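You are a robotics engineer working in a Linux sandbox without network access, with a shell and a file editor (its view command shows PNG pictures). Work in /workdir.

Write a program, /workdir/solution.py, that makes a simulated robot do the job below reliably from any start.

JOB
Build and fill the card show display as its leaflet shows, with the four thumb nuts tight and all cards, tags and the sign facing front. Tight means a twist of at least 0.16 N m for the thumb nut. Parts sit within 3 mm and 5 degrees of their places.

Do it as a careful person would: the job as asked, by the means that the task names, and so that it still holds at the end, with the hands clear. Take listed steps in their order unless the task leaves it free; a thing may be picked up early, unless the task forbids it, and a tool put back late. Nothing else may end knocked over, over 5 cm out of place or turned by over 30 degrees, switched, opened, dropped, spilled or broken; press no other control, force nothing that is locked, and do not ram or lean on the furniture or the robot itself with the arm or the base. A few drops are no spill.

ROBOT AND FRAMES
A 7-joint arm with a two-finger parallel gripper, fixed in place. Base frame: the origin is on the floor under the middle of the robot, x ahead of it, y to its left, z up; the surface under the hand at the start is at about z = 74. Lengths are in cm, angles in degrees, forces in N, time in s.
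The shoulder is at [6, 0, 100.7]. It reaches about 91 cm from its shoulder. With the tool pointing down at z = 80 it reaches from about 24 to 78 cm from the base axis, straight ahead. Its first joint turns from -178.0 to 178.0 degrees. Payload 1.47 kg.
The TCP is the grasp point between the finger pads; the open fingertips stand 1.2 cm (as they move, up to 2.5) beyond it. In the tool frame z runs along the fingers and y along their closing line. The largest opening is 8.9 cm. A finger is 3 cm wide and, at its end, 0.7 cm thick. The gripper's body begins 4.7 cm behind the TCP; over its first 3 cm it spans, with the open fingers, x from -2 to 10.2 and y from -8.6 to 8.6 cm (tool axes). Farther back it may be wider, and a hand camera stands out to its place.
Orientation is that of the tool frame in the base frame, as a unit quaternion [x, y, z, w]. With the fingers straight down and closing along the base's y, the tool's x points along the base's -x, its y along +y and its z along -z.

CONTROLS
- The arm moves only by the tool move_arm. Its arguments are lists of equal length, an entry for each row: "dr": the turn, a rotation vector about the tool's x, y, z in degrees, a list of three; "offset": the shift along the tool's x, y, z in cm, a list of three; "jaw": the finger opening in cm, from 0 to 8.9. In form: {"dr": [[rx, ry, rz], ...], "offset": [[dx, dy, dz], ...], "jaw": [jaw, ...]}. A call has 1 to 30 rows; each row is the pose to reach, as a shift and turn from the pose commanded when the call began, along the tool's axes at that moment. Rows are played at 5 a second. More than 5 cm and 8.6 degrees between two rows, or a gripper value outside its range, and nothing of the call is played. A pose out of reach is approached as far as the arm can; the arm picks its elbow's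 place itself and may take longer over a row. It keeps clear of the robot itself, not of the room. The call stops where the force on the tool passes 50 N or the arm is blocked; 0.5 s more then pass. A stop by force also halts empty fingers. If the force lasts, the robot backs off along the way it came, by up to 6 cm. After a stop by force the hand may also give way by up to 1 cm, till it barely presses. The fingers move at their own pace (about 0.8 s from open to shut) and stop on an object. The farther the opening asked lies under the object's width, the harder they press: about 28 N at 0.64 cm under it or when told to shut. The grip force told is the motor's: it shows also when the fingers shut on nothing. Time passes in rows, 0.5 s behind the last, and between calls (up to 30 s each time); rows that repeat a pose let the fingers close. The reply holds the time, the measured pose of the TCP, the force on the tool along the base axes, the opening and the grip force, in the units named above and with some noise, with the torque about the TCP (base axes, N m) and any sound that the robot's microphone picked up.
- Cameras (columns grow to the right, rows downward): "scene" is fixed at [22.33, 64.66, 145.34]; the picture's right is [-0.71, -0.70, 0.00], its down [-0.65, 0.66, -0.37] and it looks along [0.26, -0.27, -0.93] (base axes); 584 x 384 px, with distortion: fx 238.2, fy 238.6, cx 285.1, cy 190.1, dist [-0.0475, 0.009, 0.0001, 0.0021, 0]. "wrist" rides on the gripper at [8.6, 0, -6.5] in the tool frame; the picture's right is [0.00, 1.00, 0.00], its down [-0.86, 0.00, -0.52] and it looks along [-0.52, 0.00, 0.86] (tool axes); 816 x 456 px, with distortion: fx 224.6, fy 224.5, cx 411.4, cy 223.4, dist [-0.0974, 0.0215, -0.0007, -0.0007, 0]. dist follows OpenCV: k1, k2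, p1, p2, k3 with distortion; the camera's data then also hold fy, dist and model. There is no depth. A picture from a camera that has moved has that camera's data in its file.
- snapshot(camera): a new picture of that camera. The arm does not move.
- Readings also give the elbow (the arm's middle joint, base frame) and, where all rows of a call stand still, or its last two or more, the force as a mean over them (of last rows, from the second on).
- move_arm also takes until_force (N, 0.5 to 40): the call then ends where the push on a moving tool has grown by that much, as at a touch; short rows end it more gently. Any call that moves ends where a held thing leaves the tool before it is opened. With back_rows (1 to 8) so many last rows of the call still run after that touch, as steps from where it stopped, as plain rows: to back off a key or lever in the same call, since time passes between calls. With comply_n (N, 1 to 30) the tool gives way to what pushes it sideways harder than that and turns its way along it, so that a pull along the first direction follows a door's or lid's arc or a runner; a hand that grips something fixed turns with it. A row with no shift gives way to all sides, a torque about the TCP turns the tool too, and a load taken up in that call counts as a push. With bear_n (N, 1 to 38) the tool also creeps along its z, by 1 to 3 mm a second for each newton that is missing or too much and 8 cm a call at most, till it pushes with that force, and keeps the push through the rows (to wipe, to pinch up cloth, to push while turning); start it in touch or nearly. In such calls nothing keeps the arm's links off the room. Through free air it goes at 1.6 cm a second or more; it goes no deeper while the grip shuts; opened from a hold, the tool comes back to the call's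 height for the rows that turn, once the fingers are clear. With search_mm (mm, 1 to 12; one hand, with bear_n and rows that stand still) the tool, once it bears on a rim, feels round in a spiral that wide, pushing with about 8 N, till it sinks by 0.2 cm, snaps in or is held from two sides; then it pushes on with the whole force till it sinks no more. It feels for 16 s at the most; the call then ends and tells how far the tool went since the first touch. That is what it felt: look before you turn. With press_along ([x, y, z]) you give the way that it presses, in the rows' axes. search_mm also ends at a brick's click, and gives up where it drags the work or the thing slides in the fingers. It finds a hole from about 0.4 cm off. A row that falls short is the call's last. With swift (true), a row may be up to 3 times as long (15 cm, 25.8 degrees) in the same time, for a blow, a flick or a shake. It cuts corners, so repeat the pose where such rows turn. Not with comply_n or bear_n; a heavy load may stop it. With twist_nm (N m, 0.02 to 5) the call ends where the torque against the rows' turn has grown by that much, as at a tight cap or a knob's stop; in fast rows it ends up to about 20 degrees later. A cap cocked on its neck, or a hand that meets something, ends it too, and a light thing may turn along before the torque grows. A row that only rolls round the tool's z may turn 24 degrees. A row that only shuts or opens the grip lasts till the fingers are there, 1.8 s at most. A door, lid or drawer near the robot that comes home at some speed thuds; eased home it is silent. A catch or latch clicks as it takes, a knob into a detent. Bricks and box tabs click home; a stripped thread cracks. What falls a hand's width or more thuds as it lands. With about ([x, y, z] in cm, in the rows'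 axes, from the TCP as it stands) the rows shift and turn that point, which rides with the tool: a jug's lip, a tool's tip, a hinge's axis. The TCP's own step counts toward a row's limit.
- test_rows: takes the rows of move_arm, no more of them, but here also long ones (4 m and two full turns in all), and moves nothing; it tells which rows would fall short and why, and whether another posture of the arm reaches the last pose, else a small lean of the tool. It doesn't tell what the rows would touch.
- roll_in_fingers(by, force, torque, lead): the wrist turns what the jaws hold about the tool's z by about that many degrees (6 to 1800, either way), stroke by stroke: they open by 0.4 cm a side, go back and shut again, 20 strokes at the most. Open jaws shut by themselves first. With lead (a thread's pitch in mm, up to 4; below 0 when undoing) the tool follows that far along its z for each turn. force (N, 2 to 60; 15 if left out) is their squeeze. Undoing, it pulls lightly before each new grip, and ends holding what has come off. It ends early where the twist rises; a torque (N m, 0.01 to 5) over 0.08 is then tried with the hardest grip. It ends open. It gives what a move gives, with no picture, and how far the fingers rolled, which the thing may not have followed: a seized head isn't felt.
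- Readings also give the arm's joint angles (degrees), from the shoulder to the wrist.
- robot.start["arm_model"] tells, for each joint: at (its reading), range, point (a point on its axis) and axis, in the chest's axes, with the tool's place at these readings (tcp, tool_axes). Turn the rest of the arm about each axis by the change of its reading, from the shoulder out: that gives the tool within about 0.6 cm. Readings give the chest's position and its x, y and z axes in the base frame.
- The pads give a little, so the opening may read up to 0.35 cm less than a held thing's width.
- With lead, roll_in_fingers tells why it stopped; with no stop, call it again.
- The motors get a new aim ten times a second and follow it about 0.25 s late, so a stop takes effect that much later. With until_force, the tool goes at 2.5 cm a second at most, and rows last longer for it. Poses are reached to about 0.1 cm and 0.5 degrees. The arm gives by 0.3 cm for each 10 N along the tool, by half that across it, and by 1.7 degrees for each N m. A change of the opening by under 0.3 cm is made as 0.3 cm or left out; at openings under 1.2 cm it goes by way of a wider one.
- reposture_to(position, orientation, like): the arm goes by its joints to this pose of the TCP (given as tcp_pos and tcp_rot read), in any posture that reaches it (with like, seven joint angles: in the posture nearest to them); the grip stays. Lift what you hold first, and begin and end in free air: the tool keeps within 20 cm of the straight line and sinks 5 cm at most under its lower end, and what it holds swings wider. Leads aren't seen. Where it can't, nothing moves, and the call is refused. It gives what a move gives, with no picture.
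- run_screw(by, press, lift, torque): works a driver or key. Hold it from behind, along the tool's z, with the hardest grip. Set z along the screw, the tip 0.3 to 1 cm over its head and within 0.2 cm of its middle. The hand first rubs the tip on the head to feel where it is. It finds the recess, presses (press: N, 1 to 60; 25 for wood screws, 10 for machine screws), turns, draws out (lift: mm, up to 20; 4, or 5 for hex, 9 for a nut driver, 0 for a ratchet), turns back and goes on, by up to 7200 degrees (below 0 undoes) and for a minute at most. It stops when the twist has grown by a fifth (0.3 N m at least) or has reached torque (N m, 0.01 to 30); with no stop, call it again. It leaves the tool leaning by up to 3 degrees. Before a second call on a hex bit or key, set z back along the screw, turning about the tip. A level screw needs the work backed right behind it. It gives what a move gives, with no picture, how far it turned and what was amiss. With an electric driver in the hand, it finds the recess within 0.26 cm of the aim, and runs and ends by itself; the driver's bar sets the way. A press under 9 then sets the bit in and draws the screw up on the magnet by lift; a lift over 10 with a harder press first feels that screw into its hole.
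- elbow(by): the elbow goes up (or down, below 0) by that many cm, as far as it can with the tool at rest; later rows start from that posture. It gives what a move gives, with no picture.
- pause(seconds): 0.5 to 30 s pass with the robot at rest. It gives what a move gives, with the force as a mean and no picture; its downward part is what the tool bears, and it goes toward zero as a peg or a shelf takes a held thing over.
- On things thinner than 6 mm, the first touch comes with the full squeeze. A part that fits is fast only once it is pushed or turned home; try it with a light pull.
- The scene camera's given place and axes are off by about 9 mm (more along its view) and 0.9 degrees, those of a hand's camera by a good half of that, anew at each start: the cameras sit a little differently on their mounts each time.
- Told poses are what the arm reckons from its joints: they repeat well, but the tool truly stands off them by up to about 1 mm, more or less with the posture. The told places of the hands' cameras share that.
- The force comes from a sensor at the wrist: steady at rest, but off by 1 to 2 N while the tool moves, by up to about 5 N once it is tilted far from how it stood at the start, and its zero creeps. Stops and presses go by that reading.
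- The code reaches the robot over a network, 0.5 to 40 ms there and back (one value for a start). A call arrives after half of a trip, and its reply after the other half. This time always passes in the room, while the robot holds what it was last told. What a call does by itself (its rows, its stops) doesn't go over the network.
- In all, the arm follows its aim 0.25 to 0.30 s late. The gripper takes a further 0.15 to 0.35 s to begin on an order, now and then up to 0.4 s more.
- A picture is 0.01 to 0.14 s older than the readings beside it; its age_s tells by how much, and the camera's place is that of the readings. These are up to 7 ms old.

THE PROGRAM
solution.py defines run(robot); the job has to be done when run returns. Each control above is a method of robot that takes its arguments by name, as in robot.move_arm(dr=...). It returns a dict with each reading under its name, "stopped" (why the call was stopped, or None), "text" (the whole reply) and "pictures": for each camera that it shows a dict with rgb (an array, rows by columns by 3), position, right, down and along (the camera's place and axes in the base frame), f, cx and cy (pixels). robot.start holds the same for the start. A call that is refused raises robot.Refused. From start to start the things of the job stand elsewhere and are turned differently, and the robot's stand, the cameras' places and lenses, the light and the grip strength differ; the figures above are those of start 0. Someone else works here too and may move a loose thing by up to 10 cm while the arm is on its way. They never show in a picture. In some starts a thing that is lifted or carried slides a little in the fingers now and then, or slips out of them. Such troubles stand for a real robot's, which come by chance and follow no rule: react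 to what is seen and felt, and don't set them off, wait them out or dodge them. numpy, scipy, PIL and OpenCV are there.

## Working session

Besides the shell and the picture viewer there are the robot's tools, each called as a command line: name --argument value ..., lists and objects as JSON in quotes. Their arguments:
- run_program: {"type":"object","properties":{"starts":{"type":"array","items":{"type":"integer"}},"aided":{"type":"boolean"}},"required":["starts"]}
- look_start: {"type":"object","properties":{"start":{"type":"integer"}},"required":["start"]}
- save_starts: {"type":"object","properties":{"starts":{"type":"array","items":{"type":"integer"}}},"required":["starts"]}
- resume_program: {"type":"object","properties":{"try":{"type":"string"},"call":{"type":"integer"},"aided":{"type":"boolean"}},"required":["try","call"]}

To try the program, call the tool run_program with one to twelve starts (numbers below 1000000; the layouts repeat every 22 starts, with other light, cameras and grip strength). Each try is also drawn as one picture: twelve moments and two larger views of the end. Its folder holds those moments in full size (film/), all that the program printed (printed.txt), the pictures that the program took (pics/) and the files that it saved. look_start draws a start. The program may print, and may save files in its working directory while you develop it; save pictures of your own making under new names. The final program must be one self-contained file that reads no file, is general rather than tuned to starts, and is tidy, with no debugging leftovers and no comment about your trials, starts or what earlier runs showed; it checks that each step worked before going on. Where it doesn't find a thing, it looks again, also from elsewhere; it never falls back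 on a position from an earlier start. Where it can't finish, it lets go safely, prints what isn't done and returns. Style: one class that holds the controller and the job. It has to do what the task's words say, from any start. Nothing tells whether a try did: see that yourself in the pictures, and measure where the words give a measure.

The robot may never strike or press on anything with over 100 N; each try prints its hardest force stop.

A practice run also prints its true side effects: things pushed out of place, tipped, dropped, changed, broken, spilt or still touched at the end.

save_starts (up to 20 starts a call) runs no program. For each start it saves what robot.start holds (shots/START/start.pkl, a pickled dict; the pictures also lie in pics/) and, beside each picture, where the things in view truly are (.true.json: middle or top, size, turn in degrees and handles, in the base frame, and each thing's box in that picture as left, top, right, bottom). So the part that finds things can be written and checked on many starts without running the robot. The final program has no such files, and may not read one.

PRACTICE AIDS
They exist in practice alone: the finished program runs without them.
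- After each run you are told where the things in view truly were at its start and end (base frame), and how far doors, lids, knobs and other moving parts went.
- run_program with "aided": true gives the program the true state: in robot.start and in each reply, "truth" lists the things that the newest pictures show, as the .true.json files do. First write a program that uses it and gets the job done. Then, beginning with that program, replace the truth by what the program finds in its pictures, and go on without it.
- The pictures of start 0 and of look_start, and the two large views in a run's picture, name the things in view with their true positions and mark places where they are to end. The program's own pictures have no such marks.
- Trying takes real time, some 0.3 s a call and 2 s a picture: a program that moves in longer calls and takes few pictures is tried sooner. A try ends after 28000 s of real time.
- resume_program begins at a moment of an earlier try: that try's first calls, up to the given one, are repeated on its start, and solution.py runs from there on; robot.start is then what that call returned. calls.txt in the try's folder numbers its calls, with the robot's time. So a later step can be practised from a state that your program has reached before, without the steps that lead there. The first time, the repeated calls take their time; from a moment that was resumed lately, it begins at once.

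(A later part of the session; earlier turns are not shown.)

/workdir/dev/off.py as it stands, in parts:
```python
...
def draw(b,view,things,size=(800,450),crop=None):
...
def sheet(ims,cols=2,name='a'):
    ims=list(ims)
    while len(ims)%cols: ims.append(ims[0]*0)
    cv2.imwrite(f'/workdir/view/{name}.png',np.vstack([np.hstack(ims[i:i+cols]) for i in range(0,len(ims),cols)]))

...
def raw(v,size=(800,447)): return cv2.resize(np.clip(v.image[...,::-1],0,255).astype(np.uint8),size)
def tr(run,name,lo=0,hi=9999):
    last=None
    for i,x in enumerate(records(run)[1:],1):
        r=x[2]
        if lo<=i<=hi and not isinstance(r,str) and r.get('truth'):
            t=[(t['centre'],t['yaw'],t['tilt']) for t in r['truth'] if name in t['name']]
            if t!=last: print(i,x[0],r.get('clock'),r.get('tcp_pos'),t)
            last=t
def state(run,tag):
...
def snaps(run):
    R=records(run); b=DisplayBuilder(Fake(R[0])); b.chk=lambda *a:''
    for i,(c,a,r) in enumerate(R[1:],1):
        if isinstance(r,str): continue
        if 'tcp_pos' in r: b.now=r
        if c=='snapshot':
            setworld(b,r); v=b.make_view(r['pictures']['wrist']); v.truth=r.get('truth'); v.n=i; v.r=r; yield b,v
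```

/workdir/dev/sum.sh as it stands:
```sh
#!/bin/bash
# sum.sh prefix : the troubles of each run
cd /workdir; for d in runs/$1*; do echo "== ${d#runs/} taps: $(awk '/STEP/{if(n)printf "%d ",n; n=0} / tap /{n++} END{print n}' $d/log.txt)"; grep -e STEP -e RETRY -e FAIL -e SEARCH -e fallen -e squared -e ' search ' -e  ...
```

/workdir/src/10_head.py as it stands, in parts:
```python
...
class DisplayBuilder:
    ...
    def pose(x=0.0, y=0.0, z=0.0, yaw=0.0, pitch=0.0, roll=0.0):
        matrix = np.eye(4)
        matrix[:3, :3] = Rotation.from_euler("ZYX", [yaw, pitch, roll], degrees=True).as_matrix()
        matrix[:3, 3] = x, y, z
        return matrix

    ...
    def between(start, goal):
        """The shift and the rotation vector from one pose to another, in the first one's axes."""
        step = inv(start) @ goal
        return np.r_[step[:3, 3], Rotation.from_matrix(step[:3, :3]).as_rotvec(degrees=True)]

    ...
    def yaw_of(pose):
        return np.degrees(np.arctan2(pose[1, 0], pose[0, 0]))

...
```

run_program --starts '[145,146,147,148,149,150,151,152,153,154,155,156]' --aided true

```text
start 145: the program ran to its end; ended at 2540 s after 1122 calls; force stops 0; side effects: none; picture: runs/037_start145/film.png
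truly, at the start (base frame, cm): display plinth middle [35.3, 39.4, 75.1], turned -118.0 degrees; slotted rail middle [60.9, 10.5, 76.0], turned 45.0 degrees; slotted rail middle [68.6, 5.3, 75.8], turned -146.0 degrees; stepped side middle [51.6, 9.9, 80.3], turned -45.0 degrees; stepped side middle [61.5, 19.8, 80.3], turned -45.0 degrees; red card slab middle [10.7, 64.0, 81.7], turned -45.0 degrees; blue card slab middle [0.9, 54.2, 81.7], turned -45.0 degrees; yellow card slab middle [17.2, 70.5, 81.7], turned -45.0 degrees; green card slab middle [7.4, 60.7, 81.7], turned -45.0 degrees; purple card slab middle [13.9, 67.2, 81.7], turned -45.0 degrees; orange card slab middle [4.2, 57.5, 81.7], turned -45.0 degrees; pink price tag middle [17.9, 54.2, 77.0], turned -45.0 degrees; display sign middle [23.4, 60.0, 76.4], turned -45.0 degrees; thumb nut middle [44.9, 12.4, 75.6], turned 135.0 degrees; thumb nut middle [49.5, 17.0, 75.6], turned 135.0 degrees; thumb nut middle [54.1, 21.6, 75.6], turned 135.0 degrees
truly, at the end (base frame, cm): display plinth middle [35.3, 39.4, 75.1], turned -118.0 degrees; slotted rail middle [36.4, 38.9, 79.5], turned 62.0 degrees; slotted rail middle [41.7, 36.1, 83.5], turned -118.0 degrees; stepped side middle [33.1, 26.1, 80.2], turned -118.0 degrees; stepped side middle [45.0, 48.8, 80.2], turned -118.0 degrees; red card slab middle [34.4, 47.2, 81.4], turned -118.0 degrees; blue card slab middle [28.3, 35.8, 81.4], turned -118.0 degrees; yellow card slab middle [39.5, 44.6, 85.8], turned -118.0 degrees; green card slab middle [33.5, 33.1, 85.8], turned -118.0 degrees; purple card slab middle [44.8, 41.9, 89.8], turned -118.0 degrees; orange card slab middle [38.7, 30.4, 89.8], turned -118.0 degrees; white price tag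 middle [31.4, 41.5, 77.3], turned -118.0 degrees; pink price tag middle [36.5, 38.9, 81.7], turned -118.0 degrees; teal price tag middle [41.7, 36.1, 85.7], turned -118.0 degrees; display sign middle [28.1, 43.3, 76.7], turned -118.0 degrees; thumb nut middle [35.7, 24.7, 85.3], turned -127.0 degrees
The display is built and filled.

start 146: the program ran to its end; ended at 2456 s after 1066 calls; force stops 0; side effects: none; picture: runs/037_start146/film.png
truly, at the start (base frame, cm): display plinth middle [40.2, 38.6, 75.1], turned -158.0 degrees; slotted rail middle [65.1, 13.7, 76.0], turned 49.0 degrees; slotted rail middle [69.3, 10.0, 76.0], turned 49.0 degrees; stepped side middle [55.9, 12.4, 80.3], turned -41.0 degrees; stepped side middle [65.0, 23.0, 80.3], turned -41.0 degrees; red card slab middle [14.2, 67.5, 81.7], turned -45.0 degrees; blue card slab middle [4.5, 57.8, 81.7], turned -45.0 degrees; yellow card slab middle [20.7, 74.0, 81.7], turned -45.0 degrees; green card slab middle [11.0, 64.3, 81.7], turned -45.0 degrees; purple card slab middle [17.5, 70.8, 81.7], turned -45.0 degrees; orange card slab middle [7.7, 61.0, 81.7], turned -45.0 degrees; white price tag middle [17.2, 53.5, 77.0], turned -45.0 degrees; pink price tag middle [21.4, 57.8, 77.0], turned -45.0 degrees; teal price tag middle [12.9, 49.3, 77.0], turned -45.0 degrees; display sign middle [26.9, 63.6, 76.4], turned -45.0 degrees; thumb nut middle [50.1, 14.7, 75.6], turned -117.0 degrees
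truly, at the end (base frame, cm): display plinth middle [40.2, 38.5, 75.1], turned -158.0 degrees; slotted rail middle [40.7, 37.5, 79.5], turned 22.0 degrees; slotted rail middle [42.9, 31.9, 83.5], turned 22.0 degrees; stepped side middle [29.9, 29.9, 80.2], turned -158.0 degrees; stepped side middle [53.6, 39.5, 80.2], turned -158.0 degrees; red card slab middle [44.5, 45.1, 81.4], turned -158.0 degrees; blue card slab middle [32.5, 40.3, 81.4], turned -158.0 degrees; yellow card slab middle [46.8, 39.9, 85.8], turned -158.0 degrees; green card slab middle [34.7, 35.0, 85.8], turned -158.0 degrees; purple card slab middle [49.0, 34.4, 89.8], turned -158.0 degrees; orange card slab middle [37.0, 29.4, 89.8], turned -158.0 degrees; white price tag middle [38.6, 42.7, 77.3], turned -158.0 degrees; pink price tag middle [40.7, 37.4, 81.7], turned -158.0 degrees; teal price tag middle [42.9, 31.8, 85.7], turned -158.0 degrees; display sign middle [37.1, 46.1, 76.7], turned -158.0 degrees; thumb nut middle [28.8, 32.7, 81.3], turned 21.0 degrees
The display is built and filled.

start 147: the program ran to its end; ended at 2365 s after 989 calls; force stops 0; side effects: none; picture: runs/037_start147/film.png
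truly, at the start (base frame, cm): display plinth middle [39.1, 40.7, 75.1], turned 131.0 degrees; slotted rail middle [67.2, 11.3, 76.0], turned 42.0 degrees; slotted rail middle [68.1, 4.0, 76.0], turned -133.0 degrees; stepped side middle [57.9, 11.3, 80.3], turned -48.0 degrees; stepped side middle [68.4, 20.6, 80.3], turned -48.0 degrees; red card slab middle [14.2, 67.5, 81.7], turned -45.0 degrees; blue card slab middle [4.5, 57.8, 81.7], turned -45.0 degrees; yellow card slab middle [20.7, 74.0, 81.7], turned -45.0 degrees; green card slab middle [11.0, 64.3, 81.7], turned -45.0 degrees; purple card slab middle [17.5, 70.8, 81.7], turned -45.0 degrees; orange card slab middle [7.7, 61.0, 81.7], turned -45.0 degrees; white price tag middle [17.2, 53.5, 77.0], turned -45.0 degrees; pink price tag middle [21.4, 57.8, 77.0], turned -45.0 degrees; teal price tag middle [12.9, 49.3, 77.0], turned -45.0 degrees; display sign middle [26.9, 63.6, 76.4], turned -45.0 degrees; thumb nut middle [51.3, 14.1, 75.6], turned 132.0 degrees
truly, at the end (base frame, cm): display plinth middle [39.1, 40.7, 75.1], turned 131.0 degrees; slotted rail middle [38.2, 39.9, 79.5], turned 131.0 degrees; slotted rail middle [33.7, 36.0, 83.5], turned -49.0 degrees; stepped side middle [44.4, 28.3, 80.2], turned 131.0 degrees; stepped side middle [27.6, 47.6, 80.2], turned 131.0 degrees; red card slab middle [46.8, 38.7, 81.4], turned 131.0 degrees; blue card slab middle [38.3, 48.4, 81.4], turned 131.0 degrees; yellow card slab middle [42.5, 34.9, 85.8], turned 131.0 degrees; green card slab middle [33.9, 44.7, 85.8], turned 131.0 degrees; purple card slab middle [37.9, 31.0, 89.8], turned 131.0 degrees; orange card slab middle [29.4, 40.9, 89.8], turned 131.0 degrees; white price tag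 middle [42.4, 43.6, 77.3], turned 131.0 degrees; pink price tag middle [38.2, 39.8, 81.7], turned 131.0 degrees; teal price tag middle [33.7, 36.0, 85.7], turned 131.0 degrees; display sign middle [45.3, 46.0, 76.7], turned 131.0 degrees; thumb nut middle [46.6, 30.2, 81.3], turned -143.0 degrees
The display is built and filled.

start 148: the program ran to its end; ended at 3399 s after 1490 calls; force stops 0; side effects: none; picture: runs/037_start148/film.png
truly, at the start (base frame, cm): display plinth middle [24.6, 46.3, 75.1], turned 38.0 degrees; slotted rail middle [49.0, 20.3, 76.0], turned 44.0 degrees; slotted rail middle [56.9, 15.2, 75.8], turned 27.0 degrees; stepped side middle [39.7, 19.8, 80.3], turned -46.0 degrees; stepped side middle [49.7, 29.5, 80.3], turned -46.0 degrees; red card slab middle [2.9, 70.3, 81.7], turned -44.0 degrees; blue card slab middle [-6.7, 60.3, 81.7], turned -44.0 degrees; yellow card slab middle [9.3, 76.9, 81.7], turned -44.0 degrees; green card slab middle [-0.3, 66.9, 81.7], turned -44.0 degrees; purple card slab middle [6.1, 73.6, 81.7], turned -44.0 degrees; orange card slab middle [-3.5, 63.6, 81.7], turned -44.0 degrees; white price tag middle [6.1, 56.3, 77.0], turned -44.0 degrees; pink price tag middle [10.3, 60.6, 77.0], turned -44.0 degrees; teal price tag middle [1.9, 52.0, 77.0], turned -44.0 degrees; display sign middle [15.7, 66.5, 76.4], turned -44.0 degrees; thumb nut middle [33.0, 22.3, 75.6], turned 134.0 degrees
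truly, at the end (base frame, cm): display plinth middle [24.6, 46.3, 75.1], turned 38.0 degrees; slotted rail middle [23.8, 47.3, 79.5], turned 38.0 degrees; slotted rail middle [20.2, 52.1, 83.5], turned 38.0 degrees; stepped side middle [32.1, 57.5, 80.2], turned 38.0 degrees; stepped side middle [12.0, 41.8, 80.2], turned 38.0 degrees; red card slab middle [22.3, 38.8, 81.4], turned 38.0 degrees; blue card slab middle [32.5, 46.8, 81.4], turned 38.0 degrees; yellow card slab middle [18.7, 43.3, 85.8], turned 38.0 degrees; green card slab middle [28.9, 51.3, 85.8], turned 38.0 degrees; purple card slab middle [15.0, 48.1, 89.8], turned 38.0 degrees; orange card slab middle [25.3, 56.1, 89.8], turned 38.0 degrees; white price tag middle [27.4, 42.8, 77.3], turned -142.0 degrees; pink price tag middle [23.8, 47.3, 81.7], turned 38.0 degrees; teal price tag middle [20.2, 52.1, 85.7], turned 38.0 degrees; display sign middle [29.7, 39.9, 76.7], turned 38.0 degrees; thumb nut middle [30.3, 59.9, 85.3], turned -119.0 degrees
The display is built and filled.

start 149: the program ran to its end; ended at 2965 s after 1298 calls; force stops 0; side effects: none; picture: runs/037_start149/film.png
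truly, at the start (base frame, cm): display plinth middle [34.9, 42.8, 75.1], turned 128.0 degrees; slotted rail middle [62.0, 15.3, 76.0], turned 54.0 degrees; slotted rail middle [66.6, 12.0, 76.0], turned 54.0 degrees; stepped side middle [53.0, 13.2, 80.3], turned -36.0 degrees; stepped side middle [61.2, 24.6, 80.3], turned -36.0 degrees; red card slab middle [10.7, 71.1, 81.7], turned -45.0 degrees; blue card slab middle [0.9, 61.3, 81.7], turned -45.0 degrees; yellow card slab middle [17.2, 77.6, 81.7], turned -45.0 degrees; green card slab middle [7.4, 67.8, 81.7], turned -45.0 degrees; purple card slab middle [13.9, 74.3, 81.7], turned -45.0 degrees; orange card slab middle [4.2, 64.6, 81.7], turned -45.0 degrees; white price tag middle [13.6, 57.1, 77.0], turned -45.0 degrees; pink price tag middle [17.9, 61.3, 77.0], turned -45.0 degrees; teal price tag middle [9.4, 52.8, 77.0], turned -45.0 degrees; display sign middle [23.4, 67.1, 76.4], turned -45.0 degrees; thumb nut middle [45.9, 14.6, 75.6], turned 144.0 degrees
truly, at the end (base frame, cm): display plinth middle [34.8, 42.8, 75.1], turned 128.0 degrees; slotted rail middle [29.2, 38.5, 83.5], turned 128.0 degrees; slotted rail middle [33.9, 42.1, 79.5], turned 128.0 degrees; stepped side middle [39.3, 30.2, 80.2], turned 128.0 degrees; stepped side middle [23.7, 50.5, 80.2], turned 127.0 degrees; red card slab middle [42.3, 40.5, 81.4], turned 128.0 degrees; blue card slab middle [34.4, 50.8, 81.4], turned 128.0 degrees; yellow card slab middle [37.8, 37.0, 85.8], turned 128.0 degrees; green card slab middle [29.9, 47.2, 85.8], turned 128.0 degrees; purple card slab middle [33.1, 33.4, 89.8], turned 128.0 degrees; orange card slab middle [25.2, 43.7, 89.8], turned 128.0 degrees; pink price tag middle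 [33.8, 42.1, 81.7], turned 128.0 degrees; teal price tag middle [29.2, 38.5, 85.7], turned 128.0 degrees; display sign middle [41.3, 47.9, 76.7], turned 128.0 degrees; thumb nut middle [26.1, 52.3, 81.3], turned -79.0 degrees; thumb nut middle [21.3, 48.6, 85.3], turned -99.0 degrees
The display is built and filled.

start 150: the program ran to its end; ended at 2144 s after 905 calls; force stops 0; side effects: none; picture: runs/037_start150/film.png
truly, at the start (base frame, cm): display plinth middle [50.4, 13.9, 75.1], turned -143.0 degrees; slotted rail middle [46.7, -19.9, 76.0], turned 0.0 degrees; slotted rail middle [47.7, -30.8, 75.8], turned -8.0 degrees; stepped side middle [43.1, -15.8, 80.3], turned -91.0 degrees; stepped side middle [57.1, -16.0, 80.3], turned -91.0 degrees; red card slab middle [51.1, 51.1, 81.7], turned -89.0 degrees; blue card slab middle [37.3, 51.0, 81.7], turned -89.0 degrees; yellow card slab middle [60.3, 51.2, 81.7], turned -89.0 degrees; green card slab middle [46.5, 51.1, 81.7], turned -89.0 degrees; purple card slab middle [55.7, 51.2, 81.7], turned -89.0 degrees; orange card slab middle [41.9, 51.0, 81.7], turned -89.0 degrees; white price tag middle [43.4, 39.1, 77.0], turned -89.0 degrees; pink price tag middle [49.4, 39.1, 77.0], turned -89.0 degrees; teal price tag middle [37.4, 39.0, 77.0], turned -89.0 degrees; display sign middle [57.4, 39.4, 76.4], turned -89.0 degrees; thumb nut middle [40.2, -9.3, 75.6], turned 89.0 degrees
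truly, at the end (base frame, cm): display plinth middle [50.5, 13.9, 75.1], turned -143.0 degrees; slotted rail middle [54.8, 8.1, 83.5], turned 38.0 degrees; slotted rail middle [51.2, 13.0, 79.5], turned 38.0 degrees; stepped side middle [42.9, 2.8, 80.2], turned -143.0 degrees; stepped side middle [63.2, 18.4, 80.2], turned -143.0 degrees; red card slab middle [53.0, 21.4, 81.4], turned -143.0 degrees; blue card slab middle [42.5, 13.5, 81.4], turned -143.0 degrees; yellow card slab middle [56.4, 16.9, 85.8], turned -142.0 degrees; green card slab middle [46.1, 9.0, 85.8], turned -142.0 degrees; purple card slab middle [60.0, 12.1, 89.8], turned -142.0 degrees; orange card slab middle [49.6, 4.2, 89.8], turned -142.0 degrees; white price tag middle [47.8, 17.5, 77.3], turned -143.0 degrees; pink price tag middle [51.3, 13.0, 81.7], turned -142.0 degrees; teal price tag middle [54.8, 8.1, 85.7], turned -142.0 degrees; display sign middle [45.6, 20.4, 76.7], turned -143.0 degrees; thumb nut middle [44.7, 0.4, 85.3], turned -170.0 degrees
The display is built and filled.

start 151: the program ran to its end; ended at 2195 s after 936 calls; force stops 0; side effects: none; picture: runs/037_start151/film.png
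truly, at the start (base frame, cm): display plinth middle [44.3, -4.0, 75.1], turned -173.0 degrees; slotted rail middle [45.1, -35.4, 76.0], turned 1.0 degrees; slotted rail middle [44.6, -50.6, 75.1], turned 163.0 degrees; stepped side middle [38.0, -29.4, 80.3], turned -89.0 degrees; stepped side middle [52.0, -29.1, 80.3], turned -89.0 degrees; red card slab middle [47.4, 35.9, 81.7], turned -91.0 degrees; blue card slab middle [33.6, 36.2, 81.7], turned -91.0 degrees; yellow card slab middle [56.6, 35.8, 81.7], turned -91.0 degrees; green card slab middle [42.8, 36.0, 81.7], turned -91.0 degrees; purple card slab middle [52.0, 35.9, 81.7], turned -91.0 degrees; orange card slab middle [38.2, 36.1, 81.7], turned -91.0 degrees; white price tag middle [39.3, 24.1, 77.0], turned -91.0 degrees; pink price tag middle [45.3, 24.0, 77.0], turned -91.0 degrees; teal price tag middle [33.3, 24.2, 77.0], turned -91.0 degrees; display sign middle [53.3, 24.0, 76.4], turned -91.0 degrees; thumb nut middle [34.9, -22.9, 75.6], turned 91.0 degrees
truly, at the end (base frame, cm): display plinth middle [44.3, -4.0, 75.1], turned -173.0 degrees; slotted rail middle [45.1, -11.1, 83.5], turned 8.0 degrees; slotted rail middle [44.4, -5.3, 79.5], turned -172.0 degrees; stepped side middle [32.1, -9.9, 80.2], turned -173.0 degrees; stepped side middle [57.5, -6.5, 80.2], turned -173.0 degrees; red card slab middle [50.1, 1.2, 81.4], turned -173.0 degrees; blue card slab middle [37.2, -0.5, 81.4], turned -173.0 degrees; yellow card slab middle [50.9, -4.4, 85.8], turned -172.0 degrees; green card slab middle [37.9, -6.2, 85.8], turned -172.0 degrees; purple card slab middle [51.6, -10.3, 89.8], turned -172.0 degrees; orange card slab middle [38.6, -12.1, 89.8], turned -172.0 degrees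; white price tag middle [43.7, 0.4, 77.3], turned -173.0 degrees; pink price tag middle [44.4, -5.3, 81.7], turned -172.0 degrees; teal price tag middle [45.2, -11.2, 85.7], turned -172.0 degrees; display sign middle [43.3, 4.1, 76.7], turned -173.0 degrees; thumb nut middle [32.5, -12.8, 85.3], turned 180.0 degrees
The display is built and filled.

start 152: the program ran to its end; ended at 1156 s after 379 calls; force stops 0; side effects: none; picture: runs/037_start152/film.png
truly, at the start (base frame, cm): display plinth middle [39.6, 38.8, 75.1], turned 51.0 degrees; slotted rail middle [65.1, 15.1, 76.0], turned -142.0 degrees; slotted rail middle [68.4, 10.1, 76.0], turned 45.0 degrees; stepped side middle [55.2, 13.4, 80.3], turned -45.0 degrees; stepped side middle [65.1, 23.3, 80.3], turned -45.0 degrees; red card slab middle [16.8, 65.1, 81.7], turned -46.0 degrees; blue card slab middle [6.9, 55.5, 81.7], turned -46.0 degrees; yellow card slab middle [23.4, 71.5, 81.7], turned -46.0 degrees; green card slab middle [13.5, 61.9, 81.7], turned -46.0 degrees; purple card slab middle [20.1, 68.3, 81.7], turned -46.0 degrees; orange card slab middle [10.2, 58.7, 81.7], turned -46.0 degrees; white price tag middle [19.6, 51.0, 77.0], turned -46.0 degrees; pink price tag middle [23.9, 55.2, 77.0], turned -46.0 degrees; teal price tag middle [15.3, 46.9, 77.0], turned -46.0 degrees; display sign middle [29.5, 61.0, 76.4], turned -46.0 degrees; thumb nut middle [46.7, 16.8, 75.6], turned 166.0 degrees
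truly, at the end (base frame, cm): display plinth middle [39.5, 38.8, 75.1], turned 52.0 degrees; slotted rail middle [38.6, 39.5, 79.5], turned -128.0 degrees; slotted rail middle [34.0, 43.3, 83.5], turned 52.0 degrees; stepped side middle [44.2, 51.5, 80.2], turned 51.0 degrees; stepped side middle [28.3, 31.4, 80.2], turned 52.0 degrees; red card slab middle [16.8, 65.1, 81.7], turned -46.0 degrees; blue card slab middle [6.9, 55.5, 81.7], turned -46.0 degrees; yellow card slab middle [23.4, 71.5, 81.7], turned -46.0 degrees; green card slab middle [13.5, 61.9, 81.7], turned -46.0 degrees; purple card slab middle [20.1, 68.3, 81.7], turned -46.0 degrees; orange card slab middle [10.2, 58.7, 81.7], turned -46.0 degrees; white price tag middle [19.6, 51.0, 77.0], turned -46.0 degrees; pink price tag middle [23.9, 55.2, 77.0], turned -46.0 degrees; teal price tag middle [15.3, 46.9, 77.0], turned -46.0 degrees; display sign middle [29.5, 61.0, 76.4], turned -46.0 degrees; thumb nut middle [26.0, 33.3, 85.3], turned -71.0 degrees
Stopped: at the upper right nut, it can't be grasped where it is.
Not done: upper right nut, white tag, pink tag, teal tag, sign, blue card, red card, green card, yellow card, orange card, purple card.

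start 153: the program ran to its end; ended at 1370 s after 569 calls; force stops 0; side effects: none; picture: runs/037_start153/film.png
truly, at the start (base frame, cm): display plinth middle [33.6, 36.9, 75.1], turned -119.0 degrees; slotted rail middle [61.6, 10.4, 76.0], turned 51.0 degrees; slotted rail middle [66.0, 6.9, 76.0], turned 51.0 degrees; stepped side middle [52.5, 8.8, 80.3], turned -39.0 degrees; stepped side middle [61.3, 19.7, 80.3], turned -39.0 degrees; red card slab middle [9.8, 61.1, 81.7], turned -44.0 degrees; blue card slab middle [0.1, 51.2, 81.7], turned -44.0 degrees; yellow card slab middle [16.2, 67.7, 81.7], turned -44.0 degrees; green card slab middle [6.5, 57.8, 81.7], turned -44.0 degrees; purple card slab middle [13.0, 64.4, 81.7], turned -44.0 degrees; orange card slab middle [3.3, 54.5, 81.7], turned -44.0 degrees; white price tag middle [12.9, 47.1, 77.0], turned -44.0 degrees; pink price tag middle [17.1, 51.4, 77.0], turned -44.0 degrees; teal price tag middle [8.7, 42.8, 77.0], turned -44.0 degrees; display sign middle [22.5, 57.3, 76.4], turned -44.0 degrees; thumb nut middle [45.5, 10.6, 75.6], turned 141.0 degrees
truly, at the end (base frame, cm): display plinth middle [33.6, 36.8, 75.1], turned -119.0 degrees; slotted rail middle [63.8, 16.1, 76.0], turned 63.0 degrees; slotted rail middle [66.2, 14.0, 77.8], turned 31.0 degrees; stepped side middle [31.1, 23.6, 80.2], turned -119.0 degrees; stepped side middle [43.5, 46.0, 80.2], turned -119.0 degrees; red card slab middle [9.8, 61.1, 81.7], turned -44.0 degrees; blue card slab middle [0.1, 51.2, 81.7], turned -44.0 degrees; yellow card slab middle [16.2, 67.7, 81.7], turned -44.0 degrees; green card slab middle [6.5, 57.8, 81.7], turned -44.0 degrees; purple card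 slab middle [13.0, 64.4, 81.7], turned -44.0 degrees; orange card slab middle [3.3, 54.5, 81.7], turned -44.0 degrees; white price tag middle [12.9, 47.1, 77.0], turned -44.0 degrees; pink price tag middle [17.1, 51.4, 77.0], turned -44.0 degrees; teal price tag middle [8.7, 42.8, 77.0], turned -44.0 degrees; display sign middle [22.5, 57.3, 76.4], turned -44.0 degrees; thumb nut middle [45.5, 10.6, 75.6], turned 141.0 degrees
Stopped: at the lower rail, it can't be found.
Not done: lower rail, lower left nut, lower right nut, upper rail, upper left nut, upper right nut, white tag, pink tag, teal tag, sign, blue card, red card, green card, yellow card, orange card, purple card.

start 154: the program ran to its end; ended at 2417 s after 1048 calls; force stops 0; side effects: none; picture: runs/037_start154/film.png
truly, at the start (base frame, cm): display plinth middle [40.2, 39.7, 75.1], turned -72.0 degrees; slotted rail middle [68.0, 17.6, 76.0], turned 45.0 degrees; slotted rail middle [71.0, 7.6, 75.8], turned 27.0 degrees; stepped side middle [58.7, 17.0, 80.3], turned -45.0 degrees; stepped side middle [68.6, 26.9, 80.3], turned -45.0 degrees; red card slab middle [17.7, 71.1, 81.7], turned -45.0 degrees; blue card slab middle [8.0, 61.3, 81.7], turned -45.0 degrees; yellow card slab middle [24.3, 77.6, 81.7], turned -45.0 degrees; green card slab middle [14.5, 67.8, 81.7], turned -45.0 degrees; purple card slab middle [21.0, 74.3, 81.7], turned -45.0 degrees; orange card slab middle [11.2, 64.6, 81.7], turned -45.0 degrees; white price tag middle [20.7, 57.1, 77.0], turned -45.0 degrees; pink price tag middle [25.0, 61.3, 77.0], turned -45.0 degrees; teal price tag middle [16.5, 52.8, 77.0], turned -45.0 degrees; display sign middle [30.5, 67.1, 76.4],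 turned -45.0 degrees; thumb nut middle [52.0, 19.4, 75.6], turned 135.0 degrees
truly, at the end (base frame, cm): display plinth middle [40.2, 39.7, 75.1], turned -72.0 degrees; slotted rail middle [46.9, 41.9, 83.5], turned 108.0 degrees; slotted rail middle [41.2, 40.1, 79.5], turned 108.0 degrees; stepped side middle [40.1, 53.2, 80.2], turned -72.0 degrees; stepped side middle [48.1, 28.8, 80.2], turned -72.0 degrees; red card slab middle [33.9, 44.5, 81.4], turned -72.0 degrees; blue card slab middle [38.0, 32.1, 81.4], turned -72.0 degrees; yellow card slab middle [39.2, 46.2, 85.8], turned -72.0 degrees; green card slab middle [43.3, 33.8, 85.8], turned -72.0 degrees; purple card slab middle [44.9, 48.1, 89.8], turned -72.0 degrees; orange card slab middle [49.0, 35.6, 89.8], turned -72.0 degrees; white price tag middle [35.9, 38.3, 77.3], turned -72.0 degrees; pink price tag middle [41.2, 40.1, 81.7], turned -72.0 degrees; teal price tag middle [46.9, 41.8, 85.7], turned -72.0 degrees; display sign middle [32.4, 37.2, 76.7], turned -72.0 degrees; thumb nut middle [43.0, 54.1, 85.3], turned -113.0 degrees
The display is built and filled.

start 155: the program ran to its end; ended at 3272 s after 1448 calls; force stops 0; side effects: none; picture: runs/037_start155/film.png
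truly, at the start (base frame, cm): display plinth middle [34.4, 45.8, 75.1], turned -46.0 degrees; slotted rail middle [55.9, 18.8, 76.0], turned 43.0 degrees; slotted rail middle [59.7, 14.7, 76.0], turned 43.0 degrees; stepped side middle [46.6, 18.4, 80.3], turned -47.0 degrees; stepped side middle [56.8, 28.0, 80.3], turned -47.0 degrees; red card slab middle [8.8, 72.5, 81.7], turned -47.0 degrees; blue card slab middle [-1.3, 63.0, 81.7], turned -47.0 degrees; yellow card slab middle [15.4, 78.8, 81.7], turned -47.0 degrees; green card slab middle [5.4, 69.3, 81.7], turned -47.0 degrees; purple card slab middle [12.1, 75.7, 81.7], turned -47.0 degrees; orange card slab middle [2.1, 66.2, 81.7], turned -47.0 degrees; white price tag middle [11.3, 58.4, 77.0], turned -47.0 degrees; pink price tag middle [15.7, 62.5, 77.0], turned -47.0 degrees; teal price tag middle [7.0, 54.3, 77.0], turned -47.0 degrees; display sign middle [21.4, 68.2, 76.4], turned -47.0 degrees; thumb nut middle [39.9, 21.1, 75.6], turned 133.0 degrees
truly, at the end (base frame, cm): display plinth middle [34.4, 45.8, 75.1], turned -46.0 degrees; slotted rail middle [35.3, 46.7, 79.5], turned 134.0 degrees; slotted rail middle [39.6, 50.9, 83.5], turned 134.0 degrees; stepped side middle [46.3, 39.6, 80.2], turned -46.0 degrees; stepped side middle [28.5, 57.9, 80.2], turned -46.0 degrees; red card slab middle [26.7, 47.3, 81.4], turned -46.0 degrees; blue card slab middle [35.7, 38.0, 81.4], turned -46.0 degrees; yellow card slab middle [30.7, 51.4, 85.8], turned -46.0 degrees; green card slab middle [39.8, 42.1, 85.8], turned -46.0 degrees; purple card slab middle [35.1, 55.5, 89.8], turned -46.0 degrees; orange card slab middle [44.2, 46.2, 89.8], turned -46.0 degrees; white price tag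 middle [31.1, 42.7, 77.3], turned -46.0 degrees; teal price tag middle [39.6, 50.9, 85.7], turned -46.0 degrees; display sign middle [28.6, 40.1, 76.7], turned -46.0 degrees; thumb nut middle [48.5, 41.7, 85.3], turned -125.0 degrees; thumb nut middle [26.3, 55.8, 81.3], turned -95.0 degrees
The display is built and filled.

start 156: the program ran to its end; ended at 2385 s after 1041 calls; force stops 0; side effects: none; picture: runs/037_start156/film.png
truly, at the start (base frame, cm): display plinth middle [45.8, 35.6, 75.1], turned -149.0 degrees; slotted rail middle [69.5, 10.6, 76.0], turned 56.0 degrees; slotted rail middle [74.2, 7.5, 76.0], turned 56.0 degrees; stepped side middle [60.5, 8.3, 80.3], turned -34.0 degrees; stepped side middle [68.4, 19.9, 80.3], turned -34.0 degrees; red card slab middle [21.2, 60.1, 81.7], turned -54.0 degrees; blue card slab middle [10.1, 51.9, 81.7], turned -54.0 degrees; yellow card slab middle [28.7, 65.6, 81.7], turned -54.0 degrees; green card slab middle [17.5, 57.4, 81.7], turned -54.0 degrees; purple card slab middle [25.0, 62.8, 81.7], turned -54.0 degrees; orange card slab middle [13.8, 54.6, 81.7], turned -54.0 degrees; white price tag middle [22.1, 45.8, 77.0], turned -54.0 degrees; pink price tag middle [26.9, 49.4, 77.0], turned -54.0 degrees; teal price tag middle [17.3, 42.3, 77.0], turned -54.0 degrees; display sign middle [33.2, 54.3, 76.4], turned -54.0 degrees; thumb nut middle [53.5, 9.5, 75.6], turned 146.0 degrees
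truly, at the end (base frame, cm): display plinth middle [45.8, 35.6, 75.1], turned -149.0 degrees; slotted rail middle [49.6, 29.5, 83.5], turned 31.0 degrees; slotted rail middle [46.5, 34.6, 79.5], turned 32.0 degrees; stepped side middle [58.9, 38.7, 80.2], turned -149.0 degrees; red card slab middle [49.0, 42.8, 81.4], turned -149.0 degrees; blue card slab middle [38.0, 36.1, 81.4], turned -149.0 degrees; yellow card slab middle [52.0, 38.0, 85.8], turned -148.0 degrees; green card slab middle [40.9, 31.1, 85.8], turned -148.0 degrees; purple card slab middle [55.2, 32.9, 89.8], turned -149.0 degrees; orange card slab middle [44.0, 26.0, 89.8], turned -149.0 degrees; white price tag middle [43.5, 39.4, 77.3], turned -149.0 degrees; pink price tag middle [46.4, 34.5, 81.7], turned -148.0 degrees; teal price tag middle [49.6, 29.4, 85.7], turned -149.0 degrees; display sign middle [41.5, 42.6, 76.7], turned -149.0 degrees; thumb nut middle [57.3, 41.2, 81.3], turned -112.0 degrees; thumb nut middle [38.6, 22.8, 85.3], turned 131.0 degrees
The display is built and filled.
```

```bash
cd /workdir; dev/sum.sh 037
```

```text
== 037_start145 taps: 1 1 1 1 1 1 3 1 1 1 1 1 1 1 1 1 1 1 0
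lower left nut: [267] RETRY it slipped out of the fingers []
upper left nut: [772] RETRY it isn't where it was []
purple card: [2222] TILTS blu2 yel4
white tag: [2534] END []
== 037_start146 taps: 8 2 1 1 1 1 3 4 1 1 1 1 1 1 1 3 1 1 0
lower right nut: [533] RETRY it slipped out of the fingers []
purple card: [2250] TILTS red2
white tag: [2451] END []
== 037_start147 taps: 1 1 1 1 2 1 1 1 1 1 1 1 1 1 1 2 1 11 0
purple card: [2280] TILTS whi3
white tag: [2359] END whi3 []
== 037_start148 taps: 1 1 1 1 1 1 3 2 37 1 1 1 1 1 1 2 1 2 0
white tag: [1190] RETRY it slipped out of the fingers []
white tag: [1258] RETRY it slipped out of the fingers [('white price tag', [16.1, 37.0, 78.4], -155.0, 150)]
white tag: [1437] RETRY it doesn't go into its slot []
white tag: [1526] RETRY it doesn't go into its slot []
white tag: [1625] RETRY it doesn't go into its slot []
white tag: [1685] RETRY it slipped out of the fingers [('white price tag', [8.0, 58.2, 75.7], -44.0, 109)]
white tag: [1855] RETRY it slipped out of the fingers [('white price tag', [12.4, 52.6, 74.7], 136.0, 90)]
purple card: [3293] TILTS whi180
white tag: [3394] END whi180 []
== 037_start149 taps: 3 12 1 1 1 1 1 1 8 1 1 3 1 8 1 4 1 2 0
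right side: [341] RETRY the hand met something []
lower rail: [443] RETRY it isn't where it was []
lower left nut: [553] RETRY it slipped out of the fingers []
purple card: [2860] TILTS 
white tag: [2960] END []
== 037_start150 taps: 3 1 1 1 1 1 1 3 1 1 1 1 2 1 1 2 1 1 0
purple card: [2040] TILTS dis3 whi3
white tag: [2138] END dis3 whi3 []
== 037_start151 taps: 8 3 1 1 1 1 1 1 1 3 3 3 1 1 1 1 1 1 0
purple card: [2094] TILTS 
white tag: [2189] END []
== 037_start152 taps: 1 1 3 1 1 1 1 0
lower right nut: [501] RETRY it slipped out of the fingers []
upper right nut: [1042] RETRY it slipped out of the fingers []
upper right nut: [1078] RETRY it can't be grasped where it is []
upper right nut: [1090] RETRY it can't be grasped where it is []
upper right nut: [1098] RETRY it can't be grasped where it is []
upper right nut: [1106] RETRY it can't be grasped where it is []
upper right nut: [1115] RETRY it can't be grasped where it is []
upper right nut: [1122] RETRY it can't be grasped where it is []
upper right nut: [1130] RETRY it can't be grasped where it is []
upper right nut: [1139] RETRY it can't be grasped where it is []
upper right nut: [1147] RETRY it can't be grasped where it is []
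== 037_start153 taps: 3 12 0
lower rail: [362] RETRY it isn't where it was []
lower rail: [442] RETRY it slipped out of the fingers []
lower rail: [551] RETRY it can't be found []
lower rail: [666] RETRY it can't be found []
lower rail: [780] RETRY it can't be found []
lower rail: [893] RETRY it can't be found []
lower rail: [1011] RETRY it can't be found []
lower rail: [1126] RETRY it can't be found []
lower rail: [1247] RETRY it can't be found []
lower rail: [1359] RETRY it can't be found []
== 037_start154 taps: 1 1 3 1 1 3 3 1 1 1 1 1 1 1 1 2 1 2 0
purple card: [2144] TILTS 
white tag: [2412] END whi1 []
== 037_start155 taps: 3 1 1 1 4 1 1 1 5 1 1 5 1 1 11 2 1 1 0
green card: [1843] RETRY it slipped out of the fingers [('green card slab', [8.0, 70.1, 77.9], -47.0, 80)]
green card: [1941] RETRY it can't be found [('green card slab', [8.0, 70.1, 77.9], -47.0, 80)]
green card: [2168] RETRY it isn't where it was [('green card slab', [8.0, 70.0, 76.8], -47.0, 90)]
green card: [2434] RETRY it doesn't go into its slot []
green card: [2437] RETRY it slipped out of the fingers [('green card slab', [12.3, 76.4, 82.7], -46.0, 11)]
purple card: [2959] TILTS dis4 gre4
white tag: [3266] END dis4 []
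== 037_start156 taps: 1 1 1 1 1 1 1 1 1 1 1 1 1 1 1 1 1 1 0
purple card: [2023] TILTS red2 yel3 gre4 ora4
white tag: [2379] END []
```

```bash
cd /workdir; sed -n '/STEP upper right nut/,$p' runs/037_start152/log.txt | cut -c1-170 | head -16; echo; sed -n '/STEP lower rail/,$p' runs/037_start153/log.txt | cut -c1-190 | head -42; cat > dev/t12.py <<'E'
import sys; sys.path.insert(0,'/workdir/dev')
from off import *
ims=[]
L=[(b.things,v,b.mount_error,b) for b,v in snaps('037_start152')]
b=state('037_start152','found4') if False else None
for _,v,_,_ in L[-3:]: ims.append(raw(v,(600,335)))
L=[v for b,v in snaps('037_start153')]
for v in L[-3:]: ims.append(raw(v,(600,335)))
sheet(ims,3)
E
python3 dev/t12.py
```

```text
[1014] STEP upper right nut
[1014]   plan 135 64:1.4+19 w2.5 l-29 57:5.1+19 w2.5 l60 57:4.7+17 w2.5 l59 37:1.5+17 w2.5 l-29 0.009
[1014] pick None [ 0.    1.15 -1.47] [0.5  0.   0.87] 2.5 3.4
[1024]   update nut 0.829 0.786 [ 0.01 -0.07  0.01  0.01  0.03 -0.  ]
[1030]   ground 0.034 [0.7 1.2 1.1] [-0.16  0.12  0.08]
[1036]   gripped 2.33 [0.87 1.36 0.08] [-0.17  0.13  0.1 ] [ 0.02  0.04 -0.06  0.12 -0.15 -0.21] [13.9 48.3 15.7 83.4 18.9 61.3 58.9]
[1038]   lifted 2.33 [ 0.6  0.9 -0.3] [-0.12  0.09  0.06] T:-21.2 -19.0 -9.4 tilt 0 !!
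[1042] SAVED retry3 call 341
[1042] RETRY it slipped out of the fingers []
[1044] LOST nut [59.22 14.63 75.73]
[1057]   align kit tray 0.89 0.891 [-0.   -0.03 -0.11 -0.07 -0.03 -0.03]
[1057] loose nut [0.53 0.4  0.07 0.05 0.   0.   0.   0.  ]
[1057]   likeliest 1.65/0.83/178 1.47/0.68/0 1.42/0.63/0 1.37/0.58/0 1.31/0.52/1
[1078]   likeliest 1.66/0.86/179 1.64/0.84/179 1.63/0.83/179 1.33/0.61/0 1.03/0.33/2
[1078]   found 0.861 177 T:8.2 -35.0 -10.8 tilt 0 !!
[1078] SAVED found4 call 361

[356] STEP lower rail
[356] pick None [0.   0.   2.93] [ 0.   -0.01  1.  ] 2.8 4.4
[362]   update rail 0.32 0.32 [ 0.6   0.08 -0.55 -4.06 -3.11  0.44]
[362] SAVED retry1 call 193
[362] RETRY it isn't where it was []
[364] LOST rail [61.6  10.34 76.12]
[382]   align kit tray 0.794 0.851 [-0.02  0.03 -0.02 -0.12 -0.22  0.12]
[382] loose rail [0.93 0.88 0.88 0.87 0.74 0.71 0.7  0.33]
[382] loose rail [0.8  0.72 0.55 0.52 0.52 0.47 0.46 0.32]
[382] loose rail [0.58 0.57 0.51 0.43 0.43 0.36 0.31 0.2 ]
[382] loose rail [0.93 0.84 0.83 0.74 0.53 0.52 0.51 0.38]
[382]   likeliest 1.60/0.87/1 1.58/0.87/1 1.56/0.87/1 1.55/0.87/0 1.36/0.84/179
[413]   likeliest 1.57/0.93/0 1.55/0.93/0 1.54/0.93/0 1.53/0.93/0 1.29/0.91/179
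[413]   print [-666.09 -332.42 -665.78 -332.36]
[413]   found 0.929 0 T:0.0 -0.1 -0.1 tilt 0
[413] SAVED found2 call 215
[413]   plan 57 4:0.6+23 w2.8 l0 2:16.7+23 w2.8 l0 0.0
[413] pick None [-15.4    0.     3.58] [-0.    0.01  1.  ] 2.8 3.7
[432]   update rail 0.926 0.811 [ 0.26  0.06 -0.07  1.08 -0.52  0.06]
[436]   gripped 2.79 [ 0.02  0.14 -0.01] [-0.02  0.02 -0.01] [-0.02 -0.05 -0.03  0.04 -0.04  0.12] [ 36.4  31.7 -44.4 117.9  33.3  43.7 100.1]
[438]   lifted 2.79 [ 0.1  0.2 -0.8] [-0.06  0.02  0.  ] T:-0.2 0.0 -0.6 tilt 3 !!
[442] SAVED retry3 call 224
[442] RETRY it slipped out of the fingers []
[443] LOST rail [59.37 20.43 76.12]
[457]   align kit tray 0.794 0.807 [-0.   -0.07 -0.02  0.15 -0.02  0.  ]
[457] loose rail [0.8  0.77 0.54 0.43 0.41 0.41 0.39 0.33]
[457] loose rail [0.39 0.38 0.37 0.33 0.33 0.33 0.32 0.32]
[457] loose rail [0.39 0.37 0.32 0.29 0.27 0.26 0.26 0.24]
[457] loose rail [0.84 0.83 0.57 0.47 0.43 0.4  0.39 0.32]
[457]   likeliest 0.67/0.35/90 0.66/0.38/91 0.64/0.31/85 0.61/0.32/95 0.61/0.23/90
[486]   likeliest 0.57/0.36/5 0.53/0.26/90 0.52/0.24/90 0.51/0.29/176 0.51/0.27/99
[514]   align kit tray 0.779 0.785 [ 0.01 -0.01 -0.07 -0.04  0.   -0.1 ]
[514] loose rail [0.72 0.72 0.53 0.49 0.47 0.44 0.42 0.39]
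[514] loose rail [0.38 0.38 0.36 0.28 0.11 0.1  0.09 0.08]
[514] loose rail [0.58 0.39 0.34 0.33 0.23 0.23 0.22 0.08]
[514] loose rail [0.72 0.68 0.56 0.51 0.45 0.4  0.37 0.16]
[514]   likeliest 0.77/0.35/9 0.75/0.34/9 0.70/0.29/91 0.69/0.29/6 0.69/0.55/63
[551]   likeliest 0.57/0.28/97 0.55/0.33/3 0.48/0.17/95 0.48/0.18/95 0.48/0.17/93
[551] SAVED retry4 call 267
[551] RETRY it can't be found []
[558] LOST rail [59.37 20.43 76.12]
[575]   align kit tray 0.78 0.783 [ 0.02  0.01 -0.03  0.17  0.04  0.06]
```

View /workdir/view/a.png

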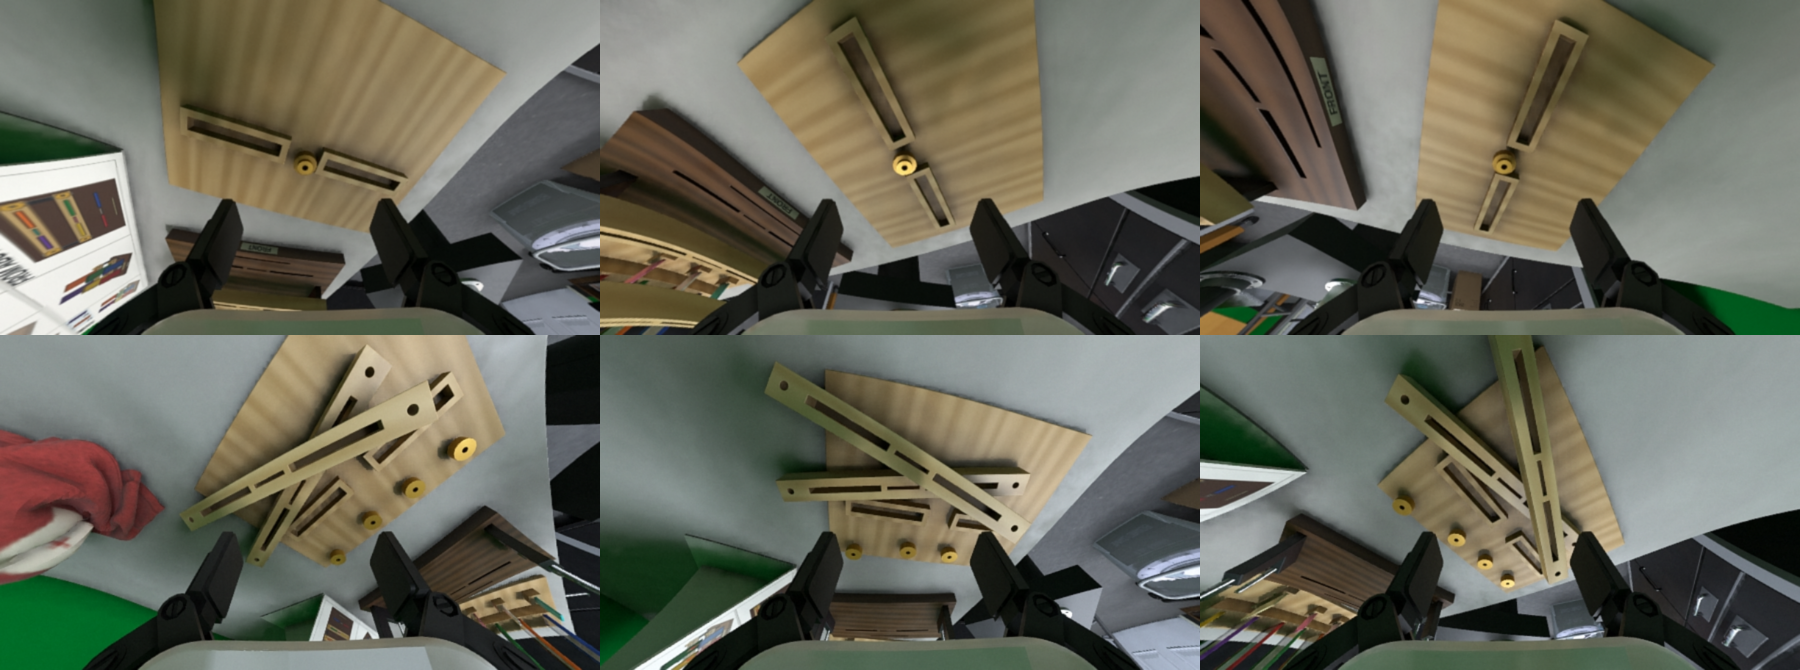

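```bash
cd /workdir; cat > dev/t12.py <<'E'
import sys; sys.path.insert(0,'/workdir/dev')
from off import *
tr('037_start153','rail',185,226)
b=state('037_start153','found2')
for t in b.things:
    if t.kind=='rail': print(t.pose[:3,3],b.yaw_of(t.pose),b.between(b.named['kit tray'].pose,t.pose))
ims=[]
for bb,v in snaps('037_start153'):
    if v.n in (193,215,221) or 219<=v.n<=222: ims.append(draw(bb,v,[t for t in bb.things if t.kind=='rail'],(600,335),'all'))
sheet(ims,3)
E
python3 dev/t12.py; sed -n '/STEP lower right nut/,/STEP upper rail/p;/STEP upper left nut/,/STEP upper right/p' runs/037_start152/log.txt | grep -e LOST -e found -e RETRY -e ' pick' -e plan | cut -c1-150
```

```text
185 pause 347.0 [33.11, 21.71, 91.21] [([61.6, 10.4, 76.0], 51.0, 0), ([66.0, 6.9, 76.0], 51.0, 0)]
191 move_arm 361.1 [61.51, 10.33, 82.52] [([64.5, 11.5, 76.0], 51.0, 0), ([66.0, 6.9, 76.0], 51.0, 0)]
223 move_arm 438.4 [56.44, -4.97, 79.64] [([64.5, 11.5, 76.0], 51.0, 0), ([66.0, 6.9, 76.6], 51.0, 3)]
224 move_arm 441.5 [58.49, 5.04, 93.18] [([63.8, 16.1, 76.0], 63.0, 0), ([66.2, 14.0, 77.8], 31.0, 15)]
[65.95  6.82 74.92] 50.988556862292626 [ 9.78 -0.05  0.88 -0.1  -0.11 89.94]
[64.43 11.55 74.98] 51.18525719192905 [ 5.63  2.67  0.96  0.25  0.07 90.14]
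[485] pick None [0.   0.   2.74] [ 0. -0.  1.] 2.5 4.1
[501] RETRY it slipped out of the fingers []
[502] LOST nut [53.24 38.76 75.73]
[545]   found 0.873 179 T:-18.5 7.3 -0.8 tilt 0 !!
[545] SAVED found2 call 219
[545] pick None [0.   0.   2.74] [-0. -0.  1.] 2.5 4.1
[809] pick None [0.   0.   2.74] [-0. -0.  1.] 2.5 4.1
```

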